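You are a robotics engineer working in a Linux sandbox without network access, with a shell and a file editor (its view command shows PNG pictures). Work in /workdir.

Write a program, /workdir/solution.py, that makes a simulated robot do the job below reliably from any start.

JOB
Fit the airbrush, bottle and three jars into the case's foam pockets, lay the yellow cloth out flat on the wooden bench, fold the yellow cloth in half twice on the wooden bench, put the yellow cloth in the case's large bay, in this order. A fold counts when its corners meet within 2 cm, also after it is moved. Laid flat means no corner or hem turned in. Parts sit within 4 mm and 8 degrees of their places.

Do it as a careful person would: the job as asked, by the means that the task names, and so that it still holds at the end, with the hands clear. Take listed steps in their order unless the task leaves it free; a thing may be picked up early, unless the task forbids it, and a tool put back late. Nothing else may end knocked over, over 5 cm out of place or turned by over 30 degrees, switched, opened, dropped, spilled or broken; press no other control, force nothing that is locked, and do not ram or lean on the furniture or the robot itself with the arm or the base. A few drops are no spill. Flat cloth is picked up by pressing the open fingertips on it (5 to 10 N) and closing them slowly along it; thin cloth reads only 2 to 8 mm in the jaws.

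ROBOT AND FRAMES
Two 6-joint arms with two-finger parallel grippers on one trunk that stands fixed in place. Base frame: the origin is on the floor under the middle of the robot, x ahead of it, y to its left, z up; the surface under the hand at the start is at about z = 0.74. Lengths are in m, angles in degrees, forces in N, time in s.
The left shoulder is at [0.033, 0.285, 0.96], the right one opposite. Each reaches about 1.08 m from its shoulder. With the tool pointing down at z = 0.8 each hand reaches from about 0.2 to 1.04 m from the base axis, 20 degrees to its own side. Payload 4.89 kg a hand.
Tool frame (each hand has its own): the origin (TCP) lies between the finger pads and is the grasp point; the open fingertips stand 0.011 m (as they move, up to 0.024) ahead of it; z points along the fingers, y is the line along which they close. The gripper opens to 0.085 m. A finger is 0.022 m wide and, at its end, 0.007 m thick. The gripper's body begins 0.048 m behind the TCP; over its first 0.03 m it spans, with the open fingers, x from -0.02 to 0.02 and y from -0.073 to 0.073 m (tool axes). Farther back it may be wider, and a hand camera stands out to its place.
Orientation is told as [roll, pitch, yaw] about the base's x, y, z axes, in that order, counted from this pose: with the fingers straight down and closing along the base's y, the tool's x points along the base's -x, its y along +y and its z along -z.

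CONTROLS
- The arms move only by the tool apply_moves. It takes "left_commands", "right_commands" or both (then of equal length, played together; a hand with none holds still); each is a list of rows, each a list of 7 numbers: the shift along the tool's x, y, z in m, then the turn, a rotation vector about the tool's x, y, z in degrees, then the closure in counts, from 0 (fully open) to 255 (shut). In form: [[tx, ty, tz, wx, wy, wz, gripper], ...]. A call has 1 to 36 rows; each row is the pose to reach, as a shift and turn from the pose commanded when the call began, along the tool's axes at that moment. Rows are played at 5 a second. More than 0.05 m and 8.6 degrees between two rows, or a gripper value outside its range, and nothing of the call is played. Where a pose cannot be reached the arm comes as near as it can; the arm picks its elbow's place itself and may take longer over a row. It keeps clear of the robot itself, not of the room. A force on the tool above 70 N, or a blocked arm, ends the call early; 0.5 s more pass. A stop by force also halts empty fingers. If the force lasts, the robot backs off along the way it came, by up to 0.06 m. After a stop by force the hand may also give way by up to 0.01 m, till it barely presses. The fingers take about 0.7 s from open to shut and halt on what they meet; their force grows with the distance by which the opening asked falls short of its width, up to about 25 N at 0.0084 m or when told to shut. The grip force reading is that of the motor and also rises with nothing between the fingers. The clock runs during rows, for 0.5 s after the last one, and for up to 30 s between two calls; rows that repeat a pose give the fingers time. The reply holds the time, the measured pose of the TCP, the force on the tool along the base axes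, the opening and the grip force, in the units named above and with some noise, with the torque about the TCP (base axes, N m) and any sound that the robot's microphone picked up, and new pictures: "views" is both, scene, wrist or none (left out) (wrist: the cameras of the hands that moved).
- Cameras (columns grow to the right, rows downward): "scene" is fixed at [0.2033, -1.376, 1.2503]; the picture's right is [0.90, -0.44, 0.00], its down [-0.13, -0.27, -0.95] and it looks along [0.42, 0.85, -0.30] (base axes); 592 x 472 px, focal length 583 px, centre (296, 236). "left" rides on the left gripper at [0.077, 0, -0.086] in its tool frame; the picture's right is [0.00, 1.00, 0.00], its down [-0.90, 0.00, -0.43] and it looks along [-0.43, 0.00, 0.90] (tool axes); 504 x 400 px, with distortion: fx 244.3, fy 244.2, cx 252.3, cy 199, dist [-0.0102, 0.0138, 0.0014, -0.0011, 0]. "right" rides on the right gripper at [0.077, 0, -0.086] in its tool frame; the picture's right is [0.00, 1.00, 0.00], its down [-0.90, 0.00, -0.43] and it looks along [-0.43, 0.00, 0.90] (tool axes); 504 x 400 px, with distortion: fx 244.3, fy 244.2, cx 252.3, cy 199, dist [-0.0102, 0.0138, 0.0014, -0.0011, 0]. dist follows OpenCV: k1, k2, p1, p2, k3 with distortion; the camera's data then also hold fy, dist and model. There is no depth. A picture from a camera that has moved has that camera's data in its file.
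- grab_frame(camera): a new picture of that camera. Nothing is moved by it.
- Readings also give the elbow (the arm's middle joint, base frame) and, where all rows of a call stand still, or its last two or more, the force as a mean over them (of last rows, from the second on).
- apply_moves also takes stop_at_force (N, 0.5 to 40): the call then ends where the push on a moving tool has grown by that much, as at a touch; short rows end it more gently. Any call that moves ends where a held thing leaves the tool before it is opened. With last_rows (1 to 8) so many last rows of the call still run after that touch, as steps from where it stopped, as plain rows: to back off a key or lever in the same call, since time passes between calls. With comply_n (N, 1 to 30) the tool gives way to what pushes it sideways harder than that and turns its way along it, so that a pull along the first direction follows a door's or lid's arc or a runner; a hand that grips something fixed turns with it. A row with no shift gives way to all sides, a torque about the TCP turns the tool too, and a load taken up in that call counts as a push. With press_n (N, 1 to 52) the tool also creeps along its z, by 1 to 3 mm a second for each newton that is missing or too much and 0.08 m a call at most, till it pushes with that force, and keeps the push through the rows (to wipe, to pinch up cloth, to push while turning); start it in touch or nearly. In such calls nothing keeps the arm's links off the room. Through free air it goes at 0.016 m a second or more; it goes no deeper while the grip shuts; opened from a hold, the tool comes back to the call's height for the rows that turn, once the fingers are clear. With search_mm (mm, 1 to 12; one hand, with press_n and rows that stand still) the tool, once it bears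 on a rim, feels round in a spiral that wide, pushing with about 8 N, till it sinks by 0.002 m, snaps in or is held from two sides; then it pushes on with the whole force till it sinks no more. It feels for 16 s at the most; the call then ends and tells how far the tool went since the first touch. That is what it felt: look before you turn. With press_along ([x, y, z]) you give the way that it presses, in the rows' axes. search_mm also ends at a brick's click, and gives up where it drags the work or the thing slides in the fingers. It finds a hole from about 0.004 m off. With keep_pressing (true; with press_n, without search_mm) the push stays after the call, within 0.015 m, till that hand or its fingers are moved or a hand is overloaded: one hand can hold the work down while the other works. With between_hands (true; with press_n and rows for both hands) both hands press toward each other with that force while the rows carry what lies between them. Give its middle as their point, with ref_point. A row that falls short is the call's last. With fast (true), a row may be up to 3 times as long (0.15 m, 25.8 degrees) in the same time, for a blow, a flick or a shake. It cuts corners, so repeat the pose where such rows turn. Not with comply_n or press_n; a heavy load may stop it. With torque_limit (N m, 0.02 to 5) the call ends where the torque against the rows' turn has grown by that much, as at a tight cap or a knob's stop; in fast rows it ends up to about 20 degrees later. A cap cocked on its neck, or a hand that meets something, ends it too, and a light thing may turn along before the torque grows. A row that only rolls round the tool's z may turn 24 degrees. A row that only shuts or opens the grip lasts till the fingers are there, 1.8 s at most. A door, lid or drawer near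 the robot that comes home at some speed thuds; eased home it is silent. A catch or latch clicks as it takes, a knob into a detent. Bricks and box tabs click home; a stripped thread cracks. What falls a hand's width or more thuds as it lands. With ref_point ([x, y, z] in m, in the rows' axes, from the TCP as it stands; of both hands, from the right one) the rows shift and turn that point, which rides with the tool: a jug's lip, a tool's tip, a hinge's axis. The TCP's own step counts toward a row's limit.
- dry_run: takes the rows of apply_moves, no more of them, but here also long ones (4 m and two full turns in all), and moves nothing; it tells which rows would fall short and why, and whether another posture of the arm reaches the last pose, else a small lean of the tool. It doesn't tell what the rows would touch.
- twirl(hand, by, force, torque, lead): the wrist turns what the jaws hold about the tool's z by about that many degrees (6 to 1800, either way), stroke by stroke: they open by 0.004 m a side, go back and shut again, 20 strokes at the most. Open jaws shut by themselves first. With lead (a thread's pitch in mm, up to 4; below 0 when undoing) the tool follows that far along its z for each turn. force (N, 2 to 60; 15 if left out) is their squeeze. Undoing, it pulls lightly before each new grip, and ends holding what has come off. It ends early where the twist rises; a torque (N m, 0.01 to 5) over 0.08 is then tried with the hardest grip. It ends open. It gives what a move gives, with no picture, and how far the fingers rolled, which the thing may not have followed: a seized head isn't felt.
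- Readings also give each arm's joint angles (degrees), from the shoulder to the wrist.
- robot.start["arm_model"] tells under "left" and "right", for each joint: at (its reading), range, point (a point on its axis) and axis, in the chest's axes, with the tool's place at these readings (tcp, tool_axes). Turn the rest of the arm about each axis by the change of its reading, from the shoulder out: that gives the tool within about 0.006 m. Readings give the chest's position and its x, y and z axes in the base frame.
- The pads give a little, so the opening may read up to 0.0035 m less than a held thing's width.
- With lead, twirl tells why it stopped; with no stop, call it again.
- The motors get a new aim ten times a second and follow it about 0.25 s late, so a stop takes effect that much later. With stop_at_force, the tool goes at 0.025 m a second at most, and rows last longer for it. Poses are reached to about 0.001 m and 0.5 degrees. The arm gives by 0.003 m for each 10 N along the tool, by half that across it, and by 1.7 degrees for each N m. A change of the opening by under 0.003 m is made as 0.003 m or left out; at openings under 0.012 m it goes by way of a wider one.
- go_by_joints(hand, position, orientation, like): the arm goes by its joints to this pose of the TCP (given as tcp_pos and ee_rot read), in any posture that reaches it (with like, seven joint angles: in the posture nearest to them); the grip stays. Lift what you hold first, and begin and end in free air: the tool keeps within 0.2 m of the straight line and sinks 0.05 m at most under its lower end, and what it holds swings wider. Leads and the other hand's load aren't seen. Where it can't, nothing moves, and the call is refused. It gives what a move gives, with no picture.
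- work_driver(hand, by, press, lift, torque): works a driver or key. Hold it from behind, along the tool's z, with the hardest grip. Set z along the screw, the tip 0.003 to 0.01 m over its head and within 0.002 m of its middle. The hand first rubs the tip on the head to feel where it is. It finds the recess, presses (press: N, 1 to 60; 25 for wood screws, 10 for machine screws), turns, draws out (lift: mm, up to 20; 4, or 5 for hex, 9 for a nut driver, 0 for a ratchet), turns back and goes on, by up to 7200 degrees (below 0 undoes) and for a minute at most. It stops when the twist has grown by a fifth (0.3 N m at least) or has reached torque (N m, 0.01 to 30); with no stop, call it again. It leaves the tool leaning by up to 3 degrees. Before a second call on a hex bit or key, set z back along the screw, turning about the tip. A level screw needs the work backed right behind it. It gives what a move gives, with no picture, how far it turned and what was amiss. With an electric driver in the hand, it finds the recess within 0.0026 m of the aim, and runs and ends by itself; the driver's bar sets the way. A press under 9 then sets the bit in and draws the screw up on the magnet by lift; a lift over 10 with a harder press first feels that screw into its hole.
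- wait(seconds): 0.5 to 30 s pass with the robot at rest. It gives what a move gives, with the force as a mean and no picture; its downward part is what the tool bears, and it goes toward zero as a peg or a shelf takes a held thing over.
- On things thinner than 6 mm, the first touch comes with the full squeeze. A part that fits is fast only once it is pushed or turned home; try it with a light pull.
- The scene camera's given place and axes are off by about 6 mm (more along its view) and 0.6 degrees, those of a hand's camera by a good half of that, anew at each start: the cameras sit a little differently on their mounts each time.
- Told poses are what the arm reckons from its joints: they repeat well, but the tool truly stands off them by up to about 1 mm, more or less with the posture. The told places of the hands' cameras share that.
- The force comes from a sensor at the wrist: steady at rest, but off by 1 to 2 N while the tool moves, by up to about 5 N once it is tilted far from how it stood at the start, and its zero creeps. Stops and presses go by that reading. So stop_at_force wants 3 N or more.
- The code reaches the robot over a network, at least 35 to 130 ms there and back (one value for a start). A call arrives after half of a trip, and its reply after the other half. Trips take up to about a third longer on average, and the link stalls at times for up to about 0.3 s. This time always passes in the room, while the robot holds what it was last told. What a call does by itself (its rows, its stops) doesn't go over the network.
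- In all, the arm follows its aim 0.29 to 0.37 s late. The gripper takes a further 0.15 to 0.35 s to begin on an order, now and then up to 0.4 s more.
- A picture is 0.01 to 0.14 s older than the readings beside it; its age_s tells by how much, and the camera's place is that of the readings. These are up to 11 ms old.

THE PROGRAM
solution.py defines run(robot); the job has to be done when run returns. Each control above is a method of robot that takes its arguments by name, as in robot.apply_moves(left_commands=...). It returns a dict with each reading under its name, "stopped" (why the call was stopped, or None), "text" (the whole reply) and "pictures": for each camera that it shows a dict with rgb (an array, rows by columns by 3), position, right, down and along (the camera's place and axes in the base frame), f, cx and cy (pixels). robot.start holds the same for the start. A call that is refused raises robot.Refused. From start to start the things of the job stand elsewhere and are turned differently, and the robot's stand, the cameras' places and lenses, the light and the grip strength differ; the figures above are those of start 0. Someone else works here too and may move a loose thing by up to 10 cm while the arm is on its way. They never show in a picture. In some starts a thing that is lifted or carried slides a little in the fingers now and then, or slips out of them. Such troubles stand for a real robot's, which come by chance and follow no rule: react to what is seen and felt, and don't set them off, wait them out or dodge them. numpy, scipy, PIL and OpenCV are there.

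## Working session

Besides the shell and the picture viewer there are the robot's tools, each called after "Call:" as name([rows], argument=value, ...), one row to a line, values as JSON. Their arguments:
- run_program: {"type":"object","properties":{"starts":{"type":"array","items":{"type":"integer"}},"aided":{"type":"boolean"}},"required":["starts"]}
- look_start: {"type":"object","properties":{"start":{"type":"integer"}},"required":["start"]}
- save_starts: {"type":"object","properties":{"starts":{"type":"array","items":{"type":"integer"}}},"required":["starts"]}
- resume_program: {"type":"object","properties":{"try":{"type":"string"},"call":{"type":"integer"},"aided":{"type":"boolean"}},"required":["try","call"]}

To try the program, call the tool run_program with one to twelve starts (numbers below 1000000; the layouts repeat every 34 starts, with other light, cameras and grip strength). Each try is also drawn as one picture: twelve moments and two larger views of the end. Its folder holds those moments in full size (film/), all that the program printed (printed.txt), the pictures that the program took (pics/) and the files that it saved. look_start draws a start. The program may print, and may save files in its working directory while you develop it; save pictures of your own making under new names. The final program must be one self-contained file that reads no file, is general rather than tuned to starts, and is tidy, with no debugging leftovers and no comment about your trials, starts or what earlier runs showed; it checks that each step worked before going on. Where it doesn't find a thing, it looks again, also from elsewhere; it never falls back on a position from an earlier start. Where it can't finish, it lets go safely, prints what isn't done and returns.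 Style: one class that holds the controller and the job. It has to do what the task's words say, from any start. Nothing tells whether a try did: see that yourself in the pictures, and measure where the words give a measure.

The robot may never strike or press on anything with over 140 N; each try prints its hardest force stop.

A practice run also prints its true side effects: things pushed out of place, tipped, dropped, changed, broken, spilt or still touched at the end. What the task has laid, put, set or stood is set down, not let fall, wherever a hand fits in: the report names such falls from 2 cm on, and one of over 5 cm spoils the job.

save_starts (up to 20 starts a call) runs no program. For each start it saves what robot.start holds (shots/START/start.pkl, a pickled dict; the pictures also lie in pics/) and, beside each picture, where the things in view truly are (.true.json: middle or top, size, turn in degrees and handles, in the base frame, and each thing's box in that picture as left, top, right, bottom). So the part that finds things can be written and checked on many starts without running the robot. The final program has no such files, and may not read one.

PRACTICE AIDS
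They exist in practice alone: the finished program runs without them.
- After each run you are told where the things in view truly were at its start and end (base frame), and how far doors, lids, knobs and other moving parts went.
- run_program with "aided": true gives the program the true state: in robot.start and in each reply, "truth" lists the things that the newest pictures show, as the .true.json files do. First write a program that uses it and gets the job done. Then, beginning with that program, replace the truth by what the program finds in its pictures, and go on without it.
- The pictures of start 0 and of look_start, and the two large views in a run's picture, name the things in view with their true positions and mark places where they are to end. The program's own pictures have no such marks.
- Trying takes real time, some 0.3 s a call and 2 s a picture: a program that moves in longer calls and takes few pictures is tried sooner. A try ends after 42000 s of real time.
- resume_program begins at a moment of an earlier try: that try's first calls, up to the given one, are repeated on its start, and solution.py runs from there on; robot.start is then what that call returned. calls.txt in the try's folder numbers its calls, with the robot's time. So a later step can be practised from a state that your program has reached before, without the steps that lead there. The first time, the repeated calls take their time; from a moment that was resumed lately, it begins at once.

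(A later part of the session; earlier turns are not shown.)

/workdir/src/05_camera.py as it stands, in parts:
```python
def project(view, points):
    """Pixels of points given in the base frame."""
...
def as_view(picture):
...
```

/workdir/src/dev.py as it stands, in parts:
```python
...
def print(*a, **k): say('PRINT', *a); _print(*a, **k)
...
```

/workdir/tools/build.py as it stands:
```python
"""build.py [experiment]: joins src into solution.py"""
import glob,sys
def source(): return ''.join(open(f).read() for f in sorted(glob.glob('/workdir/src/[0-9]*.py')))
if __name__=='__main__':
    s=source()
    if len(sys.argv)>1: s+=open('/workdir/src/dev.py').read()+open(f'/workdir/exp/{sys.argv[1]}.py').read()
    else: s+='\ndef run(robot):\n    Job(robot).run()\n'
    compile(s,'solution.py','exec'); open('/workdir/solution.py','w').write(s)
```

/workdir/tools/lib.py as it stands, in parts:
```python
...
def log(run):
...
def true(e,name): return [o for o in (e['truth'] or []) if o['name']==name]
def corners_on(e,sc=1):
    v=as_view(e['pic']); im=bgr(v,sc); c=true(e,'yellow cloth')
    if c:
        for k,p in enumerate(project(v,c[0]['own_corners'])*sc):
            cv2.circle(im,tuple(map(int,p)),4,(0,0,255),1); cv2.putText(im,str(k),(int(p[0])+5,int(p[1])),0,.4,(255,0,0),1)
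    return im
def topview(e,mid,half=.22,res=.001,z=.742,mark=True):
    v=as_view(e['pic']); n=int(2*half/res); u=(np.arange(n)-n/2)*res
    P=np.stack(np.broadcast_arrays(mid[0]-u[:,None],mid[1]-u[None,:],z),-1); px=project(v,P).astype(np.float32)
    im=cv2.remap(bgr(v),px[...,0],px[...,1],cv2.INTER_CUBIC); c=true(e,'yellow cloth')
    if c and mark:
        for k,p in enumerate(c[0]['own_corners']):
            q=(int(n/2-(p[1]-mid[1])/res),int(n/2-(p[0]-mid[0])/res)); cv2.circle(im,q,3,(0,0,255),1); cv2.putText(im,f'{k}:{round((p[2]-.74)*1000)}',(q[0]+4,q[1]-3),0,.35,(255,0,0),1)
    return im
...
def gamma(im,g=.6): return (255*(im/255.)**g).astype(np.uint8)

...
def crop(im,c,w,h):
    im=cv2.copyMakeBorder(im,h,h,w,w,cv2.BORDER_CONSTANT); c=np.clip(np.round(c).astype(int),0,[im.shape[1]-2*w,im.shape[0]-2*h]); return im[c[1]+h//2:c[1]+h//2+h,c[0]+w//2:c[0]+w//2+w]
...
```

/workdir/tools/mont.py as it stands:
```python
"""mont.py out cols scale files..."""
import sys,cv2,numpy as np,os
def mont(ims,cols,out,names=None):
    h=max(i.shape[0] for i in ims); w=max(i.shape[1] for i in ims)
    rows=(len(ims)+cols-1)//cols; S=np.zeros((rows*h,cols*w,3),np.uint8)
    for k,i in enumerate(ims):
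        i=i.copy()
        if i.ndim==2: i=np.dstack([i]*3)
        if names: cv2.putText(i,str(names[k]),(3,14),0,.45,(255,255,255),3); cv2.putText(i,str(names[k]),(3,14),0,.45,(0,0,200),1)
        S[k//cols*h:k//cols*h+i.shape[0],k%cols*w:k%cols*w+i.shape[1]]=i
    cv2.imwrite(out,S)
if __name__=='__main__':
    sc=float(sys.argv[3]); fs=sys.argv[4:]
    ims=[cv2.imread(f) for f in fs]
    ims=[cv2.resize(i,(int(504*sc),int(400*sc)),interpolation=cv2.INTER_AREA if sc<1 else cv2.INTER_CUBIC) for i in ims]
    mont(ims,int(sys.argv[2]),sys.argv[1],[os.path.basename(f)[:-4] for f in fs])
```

View /workdir/v/a.png

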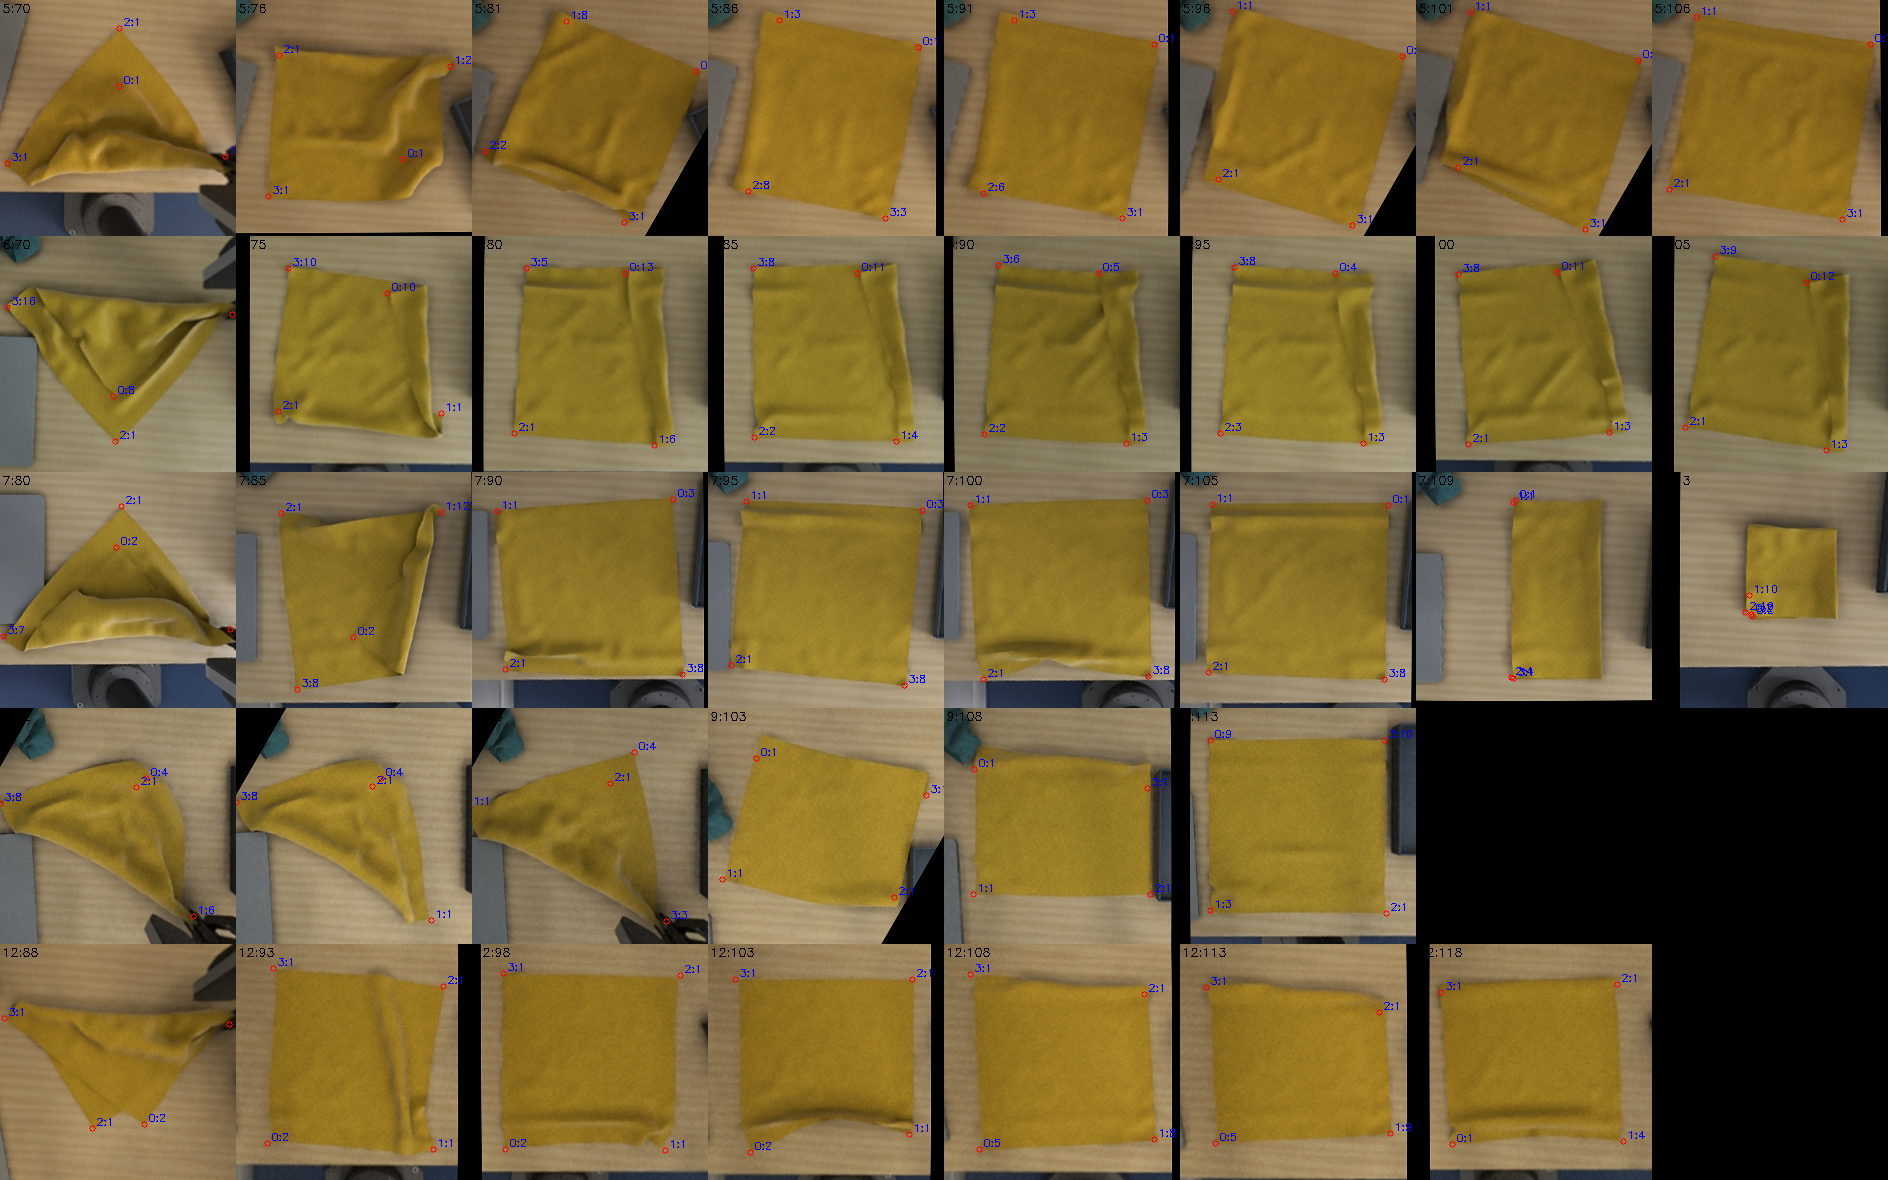

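```bash
cd /workdir && grep -H -E "^PINCH (fold|stow)" runs/013_start*/dev.txt | cut -c6-200; echo; cat exp/c5.py | tail -42; for s in 114 12 148 38 46 6 80; do echo == $s; grep -E "^(CLOTH|PINCH|FOLD|STOW|W|V)" runs/008_start$s/dev.txt | cut -c1-110 | tail -8; done 2>&1 | head -80
```

```text
013_start5/dev.txt:PINCH fold True [('l', [829.0, 188.0], 80), ('r', [545.0, 234.0], 80)] l c0 [ -24. -146.   44.] w=2.6 | r c3 [  24. -147.   45.] w=2.6
013_start7/dev.txt:PINCH fold True [('l', [801.0, 175.0], 89), ('r', [518.0, 182.0], 89)] l c1 [-25. 146.  44.] w=2.2 | r c3 [  24. -147.   37.] w=2.2
013_start7/dev.txt:PINCH fold True [('l', [695.0, 156.0], 0)] l c2 [  77. -145.   42.] w=2.2
013_start7/dev.txt:PINCH stow True [('r', [671.0, 150.0], 179)] r c1 [-79. 102.  43.] w=3.0
013_start9/dev.txt:PINCH fold True [('l', [647.0, 181.0], 90), ('r', [361.0, 180.0], 90)] l c0 [-23. 144.  38.] w=2.4 | r c1 [ 19. 148.  42.] w=2.4

        if pl and pl.gap>0: break
    if not pl: raise RuntimeError('no pair')
    ok=j.pinch(g,w,8,{h:w/2*way[h] for h in HANDS}); C2=j.cloth('left','pinched'); j.look('right','pinched')
    say('PINCH V',V,e,[j.opening(h) for h in HANDS],[(C2[k]-j.pose(h)[0])@np.column_stack([way[h],np.cross(UP,way[h]),UP]) for h,k in zip(HANDS,e)])
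    if not ok:
        j.shift(HANDS,-.02*UP); let_go(j,HANDS); return mid
    j.move({h:[(j.pose(h)[0]+.12*UP+.08*b,j.pose(h)[1]),(at_height(j.pose(h)[0]+.14*b,j.top+depth+.055),j.pose(h)[1])] for h in HANDS},speed=.18)
    d0=j.span(); d=j.stretch(10); C2=j.cloth('scene','stretched'); say('STRETCH',d0,d,C2[:,2]-j.pose('left')[0][2],pl.end,pl.out,pl.gap)
    hold={h:(unit(p)*(d-.002)/2,R) for h,(p,R) in pl.hold.items()}
    pts=j.drag_way(hold,pl.end,pl.out,depth)
    j.carry_to({h:w[0] for h,w in pts.items()}); j.drag(pts); j.cloth('left','dragged')
    Rz=turn(UP,pl.out-heading(-b)); j.unpinch({h:-Rz@way[h] for h in HANDS},w,pull=(.01,.003,.003)[V])
    return pl.end-.13*toward(pl.out)
def fold(j,places,out,tilt,press,opening):
    g=j.grip_choices(places)[0]; H=list(g); middle=np.mean([p for p,R in g.values()],0)
    ok=j.pinch(g,opening,press); depth=.165-opening/2
    pts=j.drag_way(j.in_frame(g,out),middle+.08*toward(out),out,depth,slide=.06,height=.036 if tilt else .03,tilt=tilt)
    j.move({h:[(at_height(j.pose(h)[0],pts[h][0][0][2]),j.pose(h)[1]),pts[h][0]] for h in H},speed=.12); C=j.cloth('scene','fold hang'); say('FOLD',tilt,[j.opening(h) for h in H],C[:,2]-j.pose(H[0])[0][2],(C-j.pose(H[0])[0])@toward(out))
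    j.drag(pts); let_go(j,H,.025 if tilt else .05,by=(.035*toward(out)+.01*UP) if tilt else None)
def experiment(j):
    s=which_start(j); k=s//34; setup(j); open_in_air(j,.022); mid=tri_lay(j)
    for rnd in range(6):
        C=overhead(j,mid,tag='laid'); o=j.true('yellow cloth')[0]['lies_open']; print('open',o,end=' '); mid=cloth_mid(j); say('LAID',o,sides(C),C[:,2]-.74)
        if sides(C)[:4].min()>.305 and o>.93 and rnd>=3: break
        if rnd==5: return
        mid=relay(j,C,(k+rnd)%3,rnd==0)
    tilt=(0,35)[k%2]
    M=(C+np.roll(C,-1,0))/2; i=int(M[:,1].argmax()); l,r=M[i],M[(i+2)%4]; a=unit((l-r)*[1,1,0]); b=np.cross(UP,a); b*=np.sign(b[0])*(1 if mid[0]<.65 else -1)
    fold(j,{'left':(l-.022*a,b),'right':(r+.022*a,b)},heading(b),tilt,8,.05)
    C=overhead(j,mid,tag='fold1'); F=np.column_stack([a,b,UP]); say('FOLD1',((C-C[0])@F).tolist().__repr__() and ((C-C[0])@F).ravel()); print('fold1',np.sort(sides(C))[:2],end=' '); mid=cloth_mid(j)
    h='left' if mid[1]>0 else 'right'; c=mid+a*((C.mean(0)-mid)@a); a*=(1 if j.free(c+.2*a)>j.free(c-.2*a) else -1)
    fold(j,{h:(c,a)},heading(a),tilt,10,.055)
    C=overhead(j,mid,tag='fold2'); say('FOLD2',((C-C[0])@np.column_stack([a,b,UP])).ravel()); print('fold2',sides(C).max(),end=' '); mid=cloth_mid(j)
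    for n in range(2):
        V=(k+n)%3; K=C.mean(0); way=(unit(a+b),a,-a)[V]; w=.06
        p=(K+.02*way,K+.04*b+.02*a,mid+.085*a-.022*a)[V]
        g=j.grip_choices({h:(p,way)})[0]; g={h:(g[h][0]+.004*UP,turn(np.cross(way,UP),5)@g[h][1])}
        j.pinch(g,w,10,{h:w/2*way}); depth=(.18,.115,.115)[V]; out=heading(-way); g={h:j.pose(h)}
        pts=j.drag_way(j.in_frame(g,out),g[h][0],out,depth,slide=.05)
        j.move({h:[(at_height(g[h][0]+depth/2*way,pts[h][0][0][2]),g[h][1]),pts[h][0]]},speed=.12); C=j.cloth('scene','carry'); say('CARRY',V,j.opening(h),C[:,2]-j.pose(h)[0][2],sides(C).max())
        j.drag(pts); j.unpinch({h:-way},w); C=overhead(j,mid,tag='set'); say('SET',((C-C[0])@np.column_stack([a,b,UP])).ravel()); mid=cloth_mid(j)
        if sides(C).max()>.05: break
== 114
CLOTH pinched {'centre': [0.543, -0.059, 0.75], 'top_z': 0.785, 'own_corners': [[0.637, -0.126, 0.75], [0.591,
PINCH V 0 (3, 0) [0.0, 0.0023] [array([-0.024, -0.023, -0.039]), array([-0.009,  0.014, -0.038])]
CLOTH laid {'centre': [0.54, -0.059, 0.747], 'top_z': 0.782, 'own_corners': [[0.655, -0.109, 0.741], [0.58, -0
CLOTH pinched {'centre': [0.536, -0.064, 0.752], 'top_z': 0.787, 'own_corners': [[0.66, -0.095, 0.741], [0.595
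PINCH V 1 (3, 0) [0.0035, 0.0027] [array([-0.013,  0.007, -0.055]), array([-0.068, -0.013, -0.047])]
CLOTH stretched {'centre': [0.43, -0.138, 0.977], 'top_z': 1.072, 'own_corners': [[0.411, -0.061, 0.805], [0.5
CLOTH dragged {'centre': [0.729, -0.03, 0.754], 'top_z': 0.795, 'own_corners': [[0.599, 0.01, 0.741], [0.681, 
CLOTH laid {'centre': [0.735, -0.033, 0.752], 'top_z': 0.796, 'own_corners': [[0.601, 0.011, 0.741], [0.681, -
== 12
CLOTH fold1 {'centre': [0.624, -0.001, 0.743], 'top_z': 0.755, 'own_corners': [[0.543, -0.17, 0.745], [0.55, -
FOLD1 [ 0.     0.     0.     0.002  0.007 -0.002  0.335  0.009 -0.004  0.338 -0.001 -0.002]
CLOTH fold hang {'centre': [0.631, 0.116, 0.834], 'top_z': 0.931, 'own_corners': [[0.556, 0.109, 0.753], [0.59
FOLD 0 [0.0032] [-0.179 -0.189 -0.191 -0.181] [ 0.007  0.026  0.005 -0.025]
CLOTH fold2 {'centre': [0.632, -0.009, 0.745], 'top_z': 0.766, 'own_corners': [[0.543, 0.064, 0.741], [0.6, 0.
FOLD2 [ 0.     0.     0.    -0.003  0.057  0.    -0.023  0.032  0.    -0.016  0.02   0.   ]
CLOTH carry {'centre': [0.769, -0.132, 0.865], 'top_z': 0.973, 'own_corners': [[0.664, -0.054, 0.741], [0.785,
CLOTH set {'centre': [0.643, -0.006, 0.749], 'top_z': 0.782, 'own_corners': [[0.551, 0.035, 0.742], [0.613, 0.
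== 148
CLOTH fold1 {'centre': [0.617, -0.001, 0.743], 'top_z': 0.759, 'own_corners': [[0.543, -0.168, 0.744], [0.538,
FOLD1 [ 0.     0.     0.     0.    -0.005  0.006  0.333 -0.004  0.011  0.32   0.014  0.009]
CLOTH fold hang {'centre': [0.613, 0.117, 0.837], 'top_z': 0.927, 'own_corners': [[0.546, 0.098, 0.76], [0.55,
FOLD 0 [0.0043] [-0.171 -0.172 -0.166 -0.16 ] [ 0.015  0.015 -0.022 -0.017]
CLOTH fold2 {'centre': [0.616, -0.018, 0.745], 'top_z': 0.762, 'own_corners': [[0.539, 0.06, 0.742], [0.54, 0.
FOLD2 [ 0.     0.     0.     0.011  0.001 -0.001 -0.005 -0.004  0.011  0.011  0.009  0.013]
CLOTH carry {'centre': [0.592, -0.167, 0.824], 'top_z': 0.919, 'own_corners': [[0.554, -0.163, 0.898], [0.554,
CLOTH set {'centre': [0.595, -0.038, 0.753], 'top_z': 0.774, 'own_corners': [[0.561, 0.037, 0.741], [0.549, 0.
== 38
CLOTH heap {'centre': [0.605, 0.13, 0.768], 'top_z': 0.828, 'own_corners': [[0.584, 0.122, 0.745], [0.64, 0.03
CLOTH took {'centre': [0.539, 0.099, 1.011], 'top_z': 1.112, 'own_corners': [[0.462, 0.083, 0.933], [0.514, 0.
CLOTH took {'centre': [0.546, 0.044, 1.001], 'top_z': 1.101, 'own_corners': [[0.581, 0.113, 0.923], [0.526, 0.
CLOTH took {'centre': [0.541, 0.099, 1.049], 'top_z': 1.15, 'own_corners': [[0.463, 0.086, 0.973], [0.513, 0.0
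CLOTH took {'centre': [0.543, 0.042, 1.004], 'top_z': 1.106, 'own_corners': [[0.583, 0.11, 0.926], [0.528, 0.0
CLOTH took {'centre': [0.542, 0.099, 1.048], 'top_z': 1.149, 'own_corners': [[0.463, 0.093, 0.969], [0.511, 0.
CLOTH diag {'centre': [0.542, 0.099, 1.048], 'top_z': 1.149, 'own_corners': [[0.463, 0.093, 0.97], [0.511, 0.0
ValueError: max() iterable argument is empty
== 46
CLOTH heap {'centre': [0.691, 0.009, 0.765], 'top_z': 0.822, 'own_corners': [[0.661, -0.017, 0.744], [0.746, -
CLOTH took {'centre': [0.594, -0.007, 1.026], 'top_z': 1.241, 'own_corners': [[0.577, -0.054, 0.932], [0.589, 
CLOTH took {'centre': [0.585, -0.007, 1.032], 'top_z': 1.247, 'own_corners': [[0.579, -0.057, 0.935], [0.602, 
CLOTH diag {'centre': [0.584, 0.001, 1.049], 'top_z': 1.152, 'own_corners': [[0.55, 0.069, 0.946], [0.582, -0.
CLOTH laid {'centre': [0.685, -0.029, 0.748], 'top_z': 0.774, 'own_corners': [[0.641, 0.099, 0.743], [0.601, -
== 6
CLOTH stretched {'centre': [0.584, 0.068, 0.979], 'top_z': 1.071, 'own_corners': [[0.613, -0.079, 1.028], [0.5
CLOTH dragged {'centre': [0.674, 0.083, 0.75], 'top_z': 0.791, 'own_corners': [[0.745, -0.065, 0.747], [0.748,
CLOTH laid {'centre': [0.695, 0.084, 0.748], 'top_z': 0.772, 'own_corners': [[0.795, -0.064, 0.741], [0.807, 0
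CLOTH pinched {'centre': [0.693, 0.086, 0.749], 'top_z': 0.785, 'own_corners': [[0.765, -0.02, 0.749], [0.774,
PINCH V 1 (1, 0) [0.0036, 0.0019] [array([-0.012,  0.007, -0.042]), array([-0.01 , -0.008, -0.037])]
CLOTH stretched {'centre': [0.609, 0.106, 0.974], 'top_z': 1.072, 'own_corners': [[0.626, -0.014, 1.04], [0.63
CLOTH dragged {'centre': [0.667, 0.085, 0.749], 'top_z': 0.778, 'own_corners': [[0.762, -0.028, 0.743], [0.763
CLOTH laid {'centre': [0.674, 0.086, 0.747], 'top_z': 0.772, 'own_corners': [[0.783, -0.06, 0.741], [0.798, 0.
== 80
PINCH V 1 (3, 0) [0.0, 0.0021] [array([-0.063,  0.001, -0.036]), array([-0.055,  0.006, -0.027])]
CLOTH laid {'centre': [0.564, -0.02, 0.749], 'top_z': 0.772, 'own_corners': [[0.636, -0.093, 0.759], [0.505, -
CLOTH pinched {'centre': [0.556, -0.02, 0.749], 'top_z': 0.786, 'own_corners': [[0.592, -0.08, 0.764], [0.5, -
PINCH V 2 (3, 0) [0.0, 0.0021] [array([-0.014, -0.01 , -0.045]), array([ 0.   ,  0.   , -0.024])]
CLOTH laid {'centre': [0.557, -0.019, 0.748], 'top_z': 0.772, 'own_corners': [[0.61, -0.087, 0.744], [0.497, -
CLOTH pinched {'centre': [0.549, -0.031, 0.753], 'top_z': 0.791, 'own_corners': [[0.578, -0.11, 0.753], [0.494
PINCH V 0 (3, 0) [0.0, 0.0031] [array([-0.066, -0.012, -0.043]), array([-0.02 ,  0.021, -0.035])]
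CLOTH laid {'centre': [0.55, -0.03, 0.749], 'top_z': 0.773, 'own_corners': [[0.586, -0.107, 0.748], [0.492, -0
```

```bash
cd /workdir && python3 - <<'E'
import pickle,numpy as np
np.set_printoptions(precision=3,suppress=True,linewidth=200)
R=pickle.load(open('/tmp/rows.pkl','rb')); print(R.shape)
s,i,d,a1,a2,f1,f2,bow,ruf,e1,e2,op=R.T
good=(np.maximum(e1,e2)<.009)
for name,m in (('good',good),('bad',~good)):
    print(name,m.sum())
    for n,v in (('d',d),('ang',np.maximum(abs(a1-90),abs(a2-90))),('flaw',np.maximum(f1,f2)),('bow',bow),('ruf',ruf)): print('  ',n,np.nanpercentile(v[m],[2,10,25,50,75,90,98]))
E
```

```text
(179, 12)
good 77
   d [0.304 0.315 0.323 0.33  0.333 0.335 0.336]
   ang [ 1.405  2.147  2.862  4.378  9.247 17.372 30.094]
   flaw [0.003 0.004 0.005 0.006 0.007 0.01  0.016]
   bow [0.002 0.002 0.003 0.005 0.027 0.069 0.07 ]
   ruf [0.01  0.013 0.014 0.016 0.027 0.059 0.086]
bad 102
   d [0.25  0.257 0.285 0.303 0.326 0.335 0.34 ]
   ang [ 0.89   3.042  5.687 11.132 20.217 36.481 47.898]
   flaw [0.004 0.005 0.006 0.008 0.011 0.013 0.024]
   bow [0.002 0.002 0.003 0.008 0.069 0.069 0.07 ]
   ruf [0.011 0.014 0.019 0.033 0.058 0.081 0.13 ]
```

```bash
cd /workdir && grep -h -E "^(CARRY|SET|FOLD)" runs/008_start{12,148}/dev.txt | cut -c1-170; grep -h -B8 "^CARRY" runs/008_start148/dev.txt | cut -c1-220 | head -30; cat > /tmp/v.py <<'E'
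exec(open('/workdir/tools/lib.py').read())
ims=[]
for s in (148,12):
    L=log(f'008_start{s}')
    for e in L:
        if e['tag'] in('fold1','fold2','set'): ims.append(gamma(topview(e,true(e,'yellow cloth')[0]['centre'],.19,.001)))
        if e['tag'] in('fold hang','carry'):
            v=as_view(e['pic']); c=project(v,np.array(true(e,'yellow cloth')[0]['centre'])); ims.append(cv2.resize(gamma(crop(corners_on(e),c,150,150)),(380,380)))
ims=[cv2.resize(i,(300,300)) for i in ims]
while len(ims)%6: ims.append(0*ims[0])
cv2.imwrite('/workdir/v/a.png',np.vstack([np.hstack(ims[k:k+6]) for k in range(0,len(ims),6)]))
E
rm -f v/a.png; python3 /tmp/v.py
```

```text
FOLD 0 [0.0024, 0.0024] [-0.176 -0.168 -0.169 -0.176] [-0.008 -0.004  0.006 -0.001]
FOLD1 [ 0.     0.     0.     0.002  0.007 -0.002  0.335  0.009 -0.004  0.338 -0.001 -0.002]
FOLD 0 [0.0032] [-0.179 -0.189 -0.191 -0.181] [ 0.007  0.026  0.005 -0.025]
FOLD2 [ 0.     0.     0.    -0.003  0.057  0.    -0.023  0.032  0.    -0.016  0.02   0.   ]
CARRY 0 0.0056 [-0.232 -0.032 -0.026 -0.025] 0.244409492450682
SET [ 0.     0.     0.    -0.015  0.062 -0.001 -0.038  0.052 -0.001 -0.021  0.042 -0.001]
FOLD 0 [0.0024, 0.0024] [-0.172 -0.175 -0.174 -0.162] [ 0.004  0.002 -0.005  0.001]
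FOLD1 [ 0.     0.     0.     0.    -0.005  0.006  0.333 -0.004  0.011  0.32   0.014  0.009]
FOLD 0 [0.0043] [-0.171 -0.172 -0.166 -0.16 ] [ 0.015  0.015 -0.022 -0.017]
FOLD2 [ 0.     0.     0.     0.011  0.001 -0.001 -0.005 -0.004  0.011  0.011  0.009  0.013]
CARRY 1 0.0056 [-0.011 -0.02  -0.01  -0.006] 0.02097617696340305
SET [ 0.     0.     0.     0.023 -0.012  0.002 -0.044 -0.023  0.001 -0.015  0.006  0.005]
CLOTH fold2 {'centre': [0.616, -0.018, 0.745], 'top_z': 0.762, 'own_corners': [[0.539, 0.06, 0.742], [0.54, 0.049, 0.741], [0.535, 0.065, 0.753], [0.548, 0.049, 0.755]], 'lies_open': 0.27}
FOLD2 [ 0.     0.     0.     0.011  0.001 -0.001 -0.005 -0.004  0.011  0.011  0.009  0.013]
   [364/3428] l [0.4496, 0.3803, 1.0211] [0.1, 0.2, -44.9] w=0.0852 F=[-0.1, -0.3, 0.7] | r [0.5815, 0.0353, 0.8257] [-5.3, 0.0, 0.6] w=0.0595 F=[0.7, -1.2, 0.3] lee 0.049 
   [366/3438] r [0.5809, 0.0359, 0.7757] [-5.2, 0.0, 0.6] w=0.0595 F=[0.8, -0.9, 0.3] lee 0.064 
   [370/3478] r [0.5823, 0.0063, 0.767] [-4.7, -0.1, 0.7] w=0.0056 F=[-0.1, 2.0, 8.6] lee 0.063 
   [371/3502] r [0.5814, 0.005, 0.7879] [-4.9, 0.1, 0.7] w=0.0056 F=[0.5, -1.3, -0.7] lee 0.059 
   [375/3545] r [0.5832, -0.16, 0.9087] [-4.9, 0.1, 0.7] w=0.0056 F=[0.6, -0.6, -0.7] lee 0.086 
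CLOTH carry {'centre': [0.592, -0.167, 0.824], 'top_z': 0.919, 'own_corners': [[0.554, -0.163, 0.898], [0.554, -0.163, 0.889], [0.54, -0.151, 0.899], [0.552, -0.157, 0.903]], 'lies_open': 0.14}
CARRY 1 0.0056 [-0.011 -0.02  -0.01  -0.006] 0.02097617696340305
```

View /workdir/v/a.png

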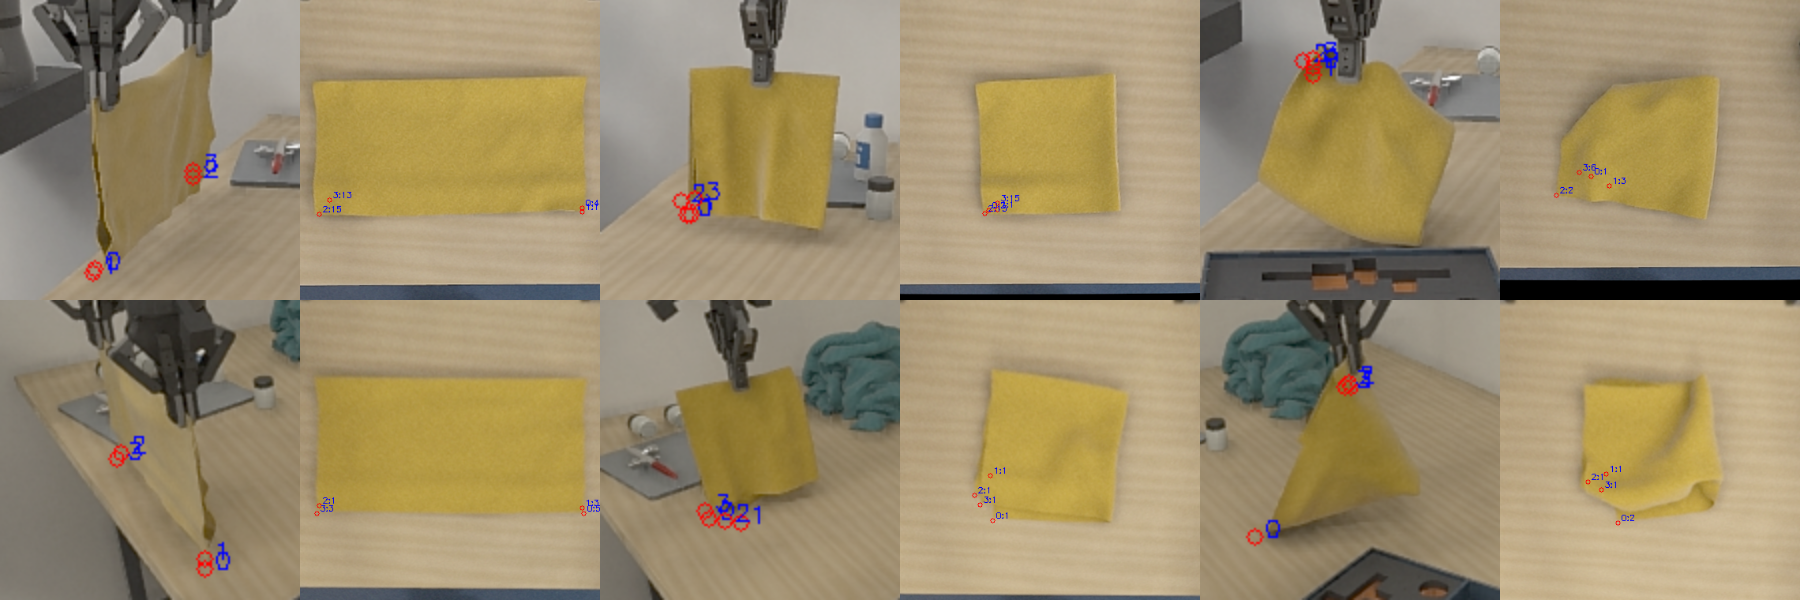

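```bash
cd /workdir && cat src/50_pack.py
```

```text
    # ------------------------------------------------------------------ packing the parts

    def place_of(self, index):
        """A part as it would sit in one of the pockets."""
        kind, place = PLACES[index]
        p, R = placed(self.case, (place, np.eye(3)))
        return Record(kind=kind, p=p, R=R)

    def packed_parts(self):
        return [self.place_of(index) for index in self.packed]

    def stands_empty(self, index, views):
        """Whether a pocket's orange floor shows."""
        place = self.place_of(index)
        floor = at_height(place.p, self.top + POCKET_FLOOR) + (np.linspace(-0.05, 0.05, 21)[:, None] * place.R[:, 0] if index == 0 else 0.007 * RING)
        shares = [sample(tinted(view, "orange") * view.seen, project(view, floor)).mean() for view in views]
        return max(shares) > 0.35

    def sits(self, part, index):
        """Whether a part is where one of the pockets would hold it."""
        place, axis = self.place_of(index), 0 if part.kind is AIRBRUSH else 2
        off = middle_of(part) - middle_of(place)
        return (part.kind is place.kind and norm(off[:2]) < 0.0045 and -0.008 < off[2] < 0.006
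                and degrees_between(part.R[:, axis], place.R[:, axis]) < 7)

    def misfit(self, index, views):
        """The part that lies on a pocket without sitting in it; or None."""
        place = self.place_of(index)
        if place.kind is AIRBRUSH:
            starts = [(place.p + 0.007 * UP, place.R @ turn(toward(way), 9)) for way in range(0, 360, 90)]
            fits = [refine_part(AIRBRUSH, views, *start) for start in [(place.p, place.R)] + starts]
            part = max(fits, key=lambda fit: fit.score + 0.04 * (fit is fits[0]))
            if part.score > 0.55:
                return None if self.sits(part, index) else self.grounded(part, views)
        near = lambda p: outside(part_box(place), p) < 0.04
        return next((part for part in self.loose_parts(views, near) if outside(part_box(part), place.p) < 0.015), None)

    def loose_parts(self, views, wanted):
        """The parts that the views show outside the pockets."""
        on_bench = lambda p: self.bench.near < p[0] < self.bench.far and self.bench.right < p[1] < self.bench.left + 0.02
        found = distinct([part for kind in KINDS for part in find_parts(kind, views, self.top, lambda p: on_bench(p) and wanted(p))])
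        doubtful = lambda part: part.score < 0.7 and any(outside(part_box(other), middle_of(part)) < 0.008 for other in self.packed_parts())
        return [self.grounded(part, views) for part in found
                if not doubtful(part) and not any(self.sits(part, index) for index in range(len(PLACES)))]

    def ground(self, points, margin=0.0):
        """The height of what things rest on at the points."""
        under = [box for name, box in self.boxes.items() if name == "board"] + case_boxes(self.case)[:2]
        return np.max([np.where(outside(box, points) < margin, box.top, self.top) for box in under], axis=0)

    def grounded(self, part, views):
        """A part as it was found, put on what it rests on where it is about there; steady if it lies true on that."""
        kind, p, R = part.kind, part.p, part.R
        flat = kind is AIRBRUSH or lying(part)
        feet = p + np.array([[-0.04, 0, 0], [0.02, 0, 0]]) @ R.T if kind is AIRBRUSH else middle_of(part)[None]
        ground, tilt = self.ground(feet).max(), degrees_between(R[:, 2], UP)
        over = middle_of(part)[2] - ground - (kind.radius if flat else kind.length / 2)
        steady = min(tilt, abs(tilt - 90)) < (20 if kind is AIRBRUSH else 8) and over < 0.005
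        if steady:
            R = turn(UP, heading(R[:, 2])) @ turn([0, 1, 0], 90) if lying(part) else turn(UP, heading(R[:, 0]))
            p = middle_of(part) - over * UP - (kind is not AIRBRUSH) * kind.length / 2 * R[:, 2]
        return Record(kind=kind, p=p, R=R, score=part.score, views=views, steady=steady and self.ground(feet, -0.004).min() == ground)

    def search_parts(self, round_number):
        """Looks for the loose parts all over the bench; later rounds also look from nearer by and into the case."""
        views = self.survey()
        if self.case is None:
            raise Trouble("the case isn't to be seen")
        self.packed = {index for index in range(len(PLACES)) if not self.stands_empty(index, views)}
        if round_number:
            shift = 0.04 * (round_number % 3 - 1)
            views = self.sweep([(x + shift, left, left - 0.5) for x, left in itertools.product((0.36, 0.5, 0.64, 0.78), (0.5, 0.25))], 0.22)
        self.parts = self.loose_parts(views, lambda p: round_number > 0 or outside(self.boxes["case"], p) > 0)

    def inspect(self, point):
        """Looks closely at a place and notes the parts round it; gives those."""
        top = max([box.top for box in map(part_box, self.parts) if outside(box, point) < 0.02], default=self.top)
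        views = self.close_up(point, max(top + 0.065, self.top + 0.13))
        found = self.loose_parts(views, lambda p: norm((p - point)[:2]) < 0.13)
        self.parts = distinct(found + [part for part in self.parts if norm((middle_of(part) - point)[:2]) > 0.05])
        return [part for part in found if any(part is kept for kept in self.parts)]

    def obstacles(self, but):
        """Boxes for all that fingers must keep off, but for one part."""
        parts = [part for part in self.parts if part is not but] + self.packed_parts()
        at_home = but.kind is AIRBRUSH and norm((but.p - self.place_of(0).p)[:2]) < 0.008
        return ([box for name, box in self.boxes.items() if name == "board"] + [part_box(part) for part in parts],
                [] if at_home else case_boxes(self.case))

    def hand_room(self, hand, pose, opening, boxes):
        """Clearance of an arm and its fingers; height over a thing counts fourfold."""
        gap = min(self.room(hand, *pose), self.apart(self.others_parked({hand: pose})))
        points = pose[0] + finger_points(opening) @ pose[1].T
        return min(gap, 4 * (points[:, 2].min() - self.top),
                   *(np.maximum(outside(box, points), 4 * (points[:, 2] - box.top)).min() for box in boxes))

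    def bare(self, points):
        """How far points are from anything but bare wood."""
        return sample(self.bench.bare, ((np.asarray(points) - self.bench.grid[0, 0])[..., 1::-1]) / MAP_STEP)

    def grips_on(self, part):
        """Ways to take a part, the best first: the hand, its pose, the part's pose with it, and the fingers' slant to the part."""
        kind, axis = part.kind, part.R[:, 2]
        if kind is AIRBRUSH:
            choices = [(part.R, 0, behind, flip, 0) for behind in (0.0048, 0.0025) for flip in (0, 180)]
        elif lying(part):
            R = turn(UP, heading(axis)) @ turn([0, 1, 0], degrees_between(axis, UP))
            choices = [(R @ turn(UP, roll), slant, kind.radius * share, flip, min(abs(slant - 45), 25) + 2 * abs(roll))
                       for slant, share, flip, roll in itertools.product((45, 35, 55, 65, 90, 110), (0.5, 0.2), (0, 180), (0, 18, -18))]
        else:
            R = turn(np.cross(UP, axis), degrees_between(axis, UP)) if axis[2] < 0.99 else np.eye(3)
            choices = [(R @ turn(UP, yaw), 0, 0.0, 0, 0) for yaw in range(0, 360, 15)]
            choices += [(R @ turn(UP, yaw), 25, 0.002, flip, 60) for yaw in range(0, 360, 30) for flip in (0, 180)]
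        boxes, found = sum(self.obstacles(part), []), []
        for hand, (R, slant, behind, flip, cost) in itertools.product(HANDS, choices):
            axes = R @ turn([0, 1, 0], -slant) @ tool(yaw=flip)
            grip = backed((part.p + part.R @ kind.grip_at, axes), finger_reach(2 * kind.radius) - behind)
            if self.room(hand, *grip) < -0.004:
                continue
            gap = min(self.hand_room(hand, backed(grip, back), 2 * kind.radius + 0.016, boxes) for back in (0, 0.035, 0.07))
            if gap > -0.004:
                roll = abs(self.posture(hand, *grip).joints[5])
                merit = min(gap, 0.009) + 0.6 * behind - 1e-4 * cost - 1e-5 * roll
                found.append((merit, Record(hand=hand, pose=grip, held=relative(grip, (part.p, R)), slant=slant, gap=gap)))
        found = [grip for _, grip in sorted(found, key=lambda entry: -entry[0])]
        return [grip for grip in found if grip.gap > 0.003] or found

    @staticmethod
    def tool_for(held, pose):
        """The tool's pose that puts what it holds at a pose."""
        R = pose[1] @ held[1].T
        return pose[0] - R @ held[0], R

    def carry_way(self, kind, start, end):
        """Waypoints that carry a part just clear of what lies between two poses."""
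        line = np.linspace(start[0], end[0], 20)
        boxes = [*self.boxes.values(), *([self.heap] if self.heap else []), *map(part_box, self.parts + self.packed_parts())]
        tops = [box.top for box in boxes if outside(box, line).min() < max(0.07, 0.7 * kind.length) and outside(box, start[0]) > -0.1]
        height = max(max(tops, default=self.top) + 0.015 + kind.hang, start[0][2] + 0.025, end[0][2] + 0.04)
        return [(at_height(p, height), R) for p, R in (start, end)]

    def can_carry(self, kind, hand, start, end):
        way = [start] + self.carry_way(kind, start, end)
        legs = self.between(hand, way[1], way[2])[0]
        rows = {hand: [legs(t) for t in np.linspace(0, 1, 12)], OTHER[hand]: [self.park(OTHER[hand])] * 12}
        return self.leeway(rows) > 0.004

    def pocket_for(self, part, grips):
        """A grip and an empty pocket that the part can go to straight away, with its turn there; or None."""
        kind = part.kind
        if lying(part) or not part.steady:
            return None
        yaws = (0,) if kind is AIRBRUSH else (0, 180, 20, -20, 160, -160)
        for grip, index, yaw in itertools.product(grips, range(len(PLACES)), yaws):
            if PLACES[index][0] is kind and index not in self.packed and not grip.slant:
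                place = self.place_of(index)
                end = self.tool_for(grip.held, (place.p, place.R @ turn(UP, yaw)))
                if (self.hand_room(grip.hand, end, 2 * kind.radius + 0.012, self.obstacles(part)[0]) > 0.004
                        and self.room(grip.hand, *lifted(end, 0.12), margin=6.0) > 0.01 and self.can_carry(kind, grip.hand, grip.pose, end)):
                    return grip, index, yaw
        return None

    def spot_for(self, part, grips):
        """A grip, and the part's pose on bare wood that both hands reach: standing if it can be stood. Or None."""
        kind, grid = part.kind, self.bench_grid(0.02)
        grid = grid[self.within_reach("left", grid, 0.36, 0.86) & self.within_reach("right", grid, 0.36, 0.86)]
        boxes = sum(self.obstacles(part), [])
        for grip in [grip for grip in grips if grip.slant < 90][:5] + [grip for grip in grips if grip.slant >= 90][:5]:
            goals = []
            for yaw in range(0, 360, 30):
                R = turn(UP, yaw) @ turn([0, 1, 0], 90 * (grip.slant >= 90))
                height = kind.radius if kind is AIRBRUSH or grip.slant >= 90 else 0.0
                ends = np.array([-0.065, 0, 0.065])[:, None] * R[:, 0] if kind is AIRBRUSH else np.array([0, kind.length])[:, None] * R[:, 2]
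                under = grid[:, None] + np.vstack([ends, -0.06 * (R @ grip.held[1].T)[:, 2]])
                gap = np.min([self.bare(under) + 0.02 * (np.arange(len(ends) + 1) == len(ends))] + [outside(box, under) for box in boxes], axis=(0, 2))
                merit = np.minimum(gap, 0.075) - 0.03 * np.linalg.norm(grid[:, :2] - [0.55, 0], axis=1) - 0.02 * R[0, 2]
                goals += [(merit[k], (grid[k] + height * UP, R)) for k in np.argsort(-merit)[:24:2] if gap[k] > kind.radius + 0.012]
            for _, goal in sorted(goals, key=lambda entry: -entry[0])[:80]:
                end = self.tool_for(grip.held, goal)
                if (min(self.hand_room(grip.hand, backed(end, back), 2 * kind.radius + 0.016, boxes) for back in (0, 0.05)) > 0.008
                        and self.can_carry(kind, grip.hand, grip.pose, end)):
                    return grip, goal
        return None

    def take(self, part, grip):
        """Closes the jaws on a part, if it is still where it was."""
        kind, hand = part.kind, grip.hand
        self.come({hand: backed(grip.pose, 0.07)}, 2 * kind.radius + 0.016 + np.clip(2 * grip.gap - 0.012, 0, 0.008))
        view = add_marks(self.look(hand))
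        seen = refine_part(kind, part.views + [view], part.p, part.R)
        if part_scores(kind, [view], seen.p[None], seen.R)[0] < 0.3:
            raise Trouble(f"the {kind.name} has moved")
        p = grip.pose[0] + (middle_of(seen) - middle_of(part)) * [1, 1, 0]
        if not self.go(hand, p, speed=0.025, stop_at_force=6) and norm(self.pose(hand)[0] - p) > 0.004:
            self.move({hand: [backed(self.pose(hand), 0.06)]}, speed=0.06)
            raise Trouble(f"the fingers met something on the way to the {kind.name}")
        self.jaws([hand], 0.0, rows=3)
        self.jaws([hand], 0.0)
        if not self.holds(hand, kind):
            self.let_go(hand, kind)
            raise Trouble(f"the jaws missed the {kind.name}")

    def holds(self, hand, kind):
        return -0.007 < self.opening(hand) - 2 * kind.radius < 0.004

    def let_go(self, hand, kind):
        self.jaws([hand], max(self.opening(hand), 2 * kind.radius) + 0.013, rows=3)
        self.rest()
        self.move({hand: [backed(self.pose(hand), 0.065)]}, speed=0.08)

    def bring(self, hand, kind, end):
        """Carries a held part till the tool is over a pose, and looks."""
        if not self.move({hand: self.carry_way(kind, self.pose(hand), end)}, speed=0.15, turn_speed=36) or not self.holds(hand, kind):
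            raise Trouble(f"the {kind.name} was lost on the way")
        return self.look(hand)

    def lower(self, hand, end):
        """Lowers the tool toward a pose, feeling its way over the last stretch; gives how far short it stopped."""
        if self.move({hand: [(at_height(end[0], self.pose(hand)[0][2]), end[1]), lifted(end, 0.022)]}, speed=0.06, turn_speed=20):
            self.move({hand: [lifted(end, -0.006)]}, speed=0.01, stop_at_force=5)
        return self.pose(hand)[0][2] - end[0][2]

    def set_down(self, part, grip, goal):
        """Sets a held part down on bare wood; False where something is in the way there."""
        end = self.tool_for(grip.held, goal)
        view = self.bring(grip.hand, part.kind, end)
        held = Record(kind=part.kind, p=goal[0] + self.pose(grip.hand)[0] - end[0], R=goal[1])
        hide(view, [body + way for body in part_bodies(held) for way in (0.008 * RING[::6] - 0.005 * UP)])
        pixels = project(view, at_height(goal[0], self.top) + (part.kind.radius + 0.008) * RING)
        seen = sample(view.seen, pixels) > 0.99
        if (sample(tinted(view, "wood") ** 0.3, pixels)[seen] < 0.3).sum() > 4:
            return False
        if self.lower(grip.hand, end) > 0.015:
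            return False
        self.let_go(grip.hand, part.kind)
        self.parts.append(Record(kind=part.kind, p=goal[0], R=goal[1], score=1.0))
        return True

    def fit_in(self, part, grip, index, yaw):
        """Puts a held part into a pocket; False where it doesn't go in."""
        hand, kind = grip.hand, part.kind
        end = lambda: self.tool_for(grip.held, (self.place_of(index).p, self.case[1] @ turn(UP, yaw)))
        for _ in range(2):
            view = self.bring(hand, kind, end())
            p, R = placed(self.pose(hand), grip.held)
            if not self.check_case([view], [Record(kind=kind, p=p, R=R)]):
                return False
            short = self.lower(hand, end())
            if 0.003 < short < 0.02 and self.holds(hand, kind):
                self.play({hand: [self.pose(hand)] * 3}, press_n=8, search_mm=4)
            if self.pose(hand)[0][2] - end()[0][2] < 0.005 or not self.holds(hand, kind):
                self.let_go(hand, kind)
                return True
        return False

    def check_pockets(self, indices):
        """Looks whether some pockets hold their parts as they should, and takes out a part that sits badly."""
        places = [self.place_of(index) for index in indices]
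        views = [add_marks(view) for view in self.close_up(np.mean([place.p for place in places], axis=0), self.top + CLEAR_HEIGHT)]
        if not self.check_case(views):
            raise Trouble("the case has moved")
        self.packed -= {index for index in indices if self.stands_empty(index, views)}
        for index in self.packed & set(indices):
            part = self.misfit(index, views)
            if part:
                self.packed.discard(index)
                self.advance(part)
                return False
        return self.packed.issuperset(indices)

    def advance(self, part):
        """Takes a part one step on: into its pocket, or else to where it is better to be had. False if it is hemmed in."""
        grips = self.grips_on(part)
        plan = self.pocket_for(part, grips) or self.spot_for(part, grips)
        if not plan:
            return False
        grip, into_pocket = plan[0], len(plan) == 3
        self.take(part, grip)
        self.parts = [other for other in self.parts if other is not part]
        origin = self.pose(grip.hand)
        if not (self.fit_in if into_pocket else self.set_down)(part, *plan):
            self.bring(grip.hand, part.kind, origin)
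            self.lower(grip.hand, origin)
            self.let_go(grip.hand, part.kind)
            raise Trouble(f"the {part.kind.name} couldn't be put where it was to go")
        if into_pocket:
            self.packed.add(plan[1])
            self.check_pockets([plan[1]])
        return True

    def pack(self):
        """Fits all parts into their pockets."""
        searches, put_off, stale = 0, [], True
        for _ in range(PACK_STEPS):
            missing = [kind for index, (kind, _) in enumerate(PLACES) if index not in self.packed]
            due = [part for kind in missing for part in sorted(self.parts, key=lambda part: -part.score) if part.kind is kind]
            try:
                if stale or (missing and not due):
                    if searches > 4:
                        break
                    searches, stale = searches + 1, False
                    self.search_parts(searches - 1)
                elif not missing:
                    if self.check_pockets(range(len(PLACES))):
                        return
                else:
                    part = min(due, key=lambda part: sum(norm(middle_of(part) - p) < 0.03 for p in put_off) - (part.score == 1))
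                    put_off.append(middle_of(part))
                    found = [new for new in self.inspect(put_off[-1]) if new.kind is part.kind and norm((middle_of(new) - put_off[-1])[:2]) < 0.05]
                    if found and self.advance(found[0]):
                        searches, put_off = 0, []
                    stale = not found and part.score > 0.6
            except Trouble as trouble:
                print("trying again:", trouble)
                self.put_down()
                stale = True
        raise Trouble("not every part is in its pocket")
```

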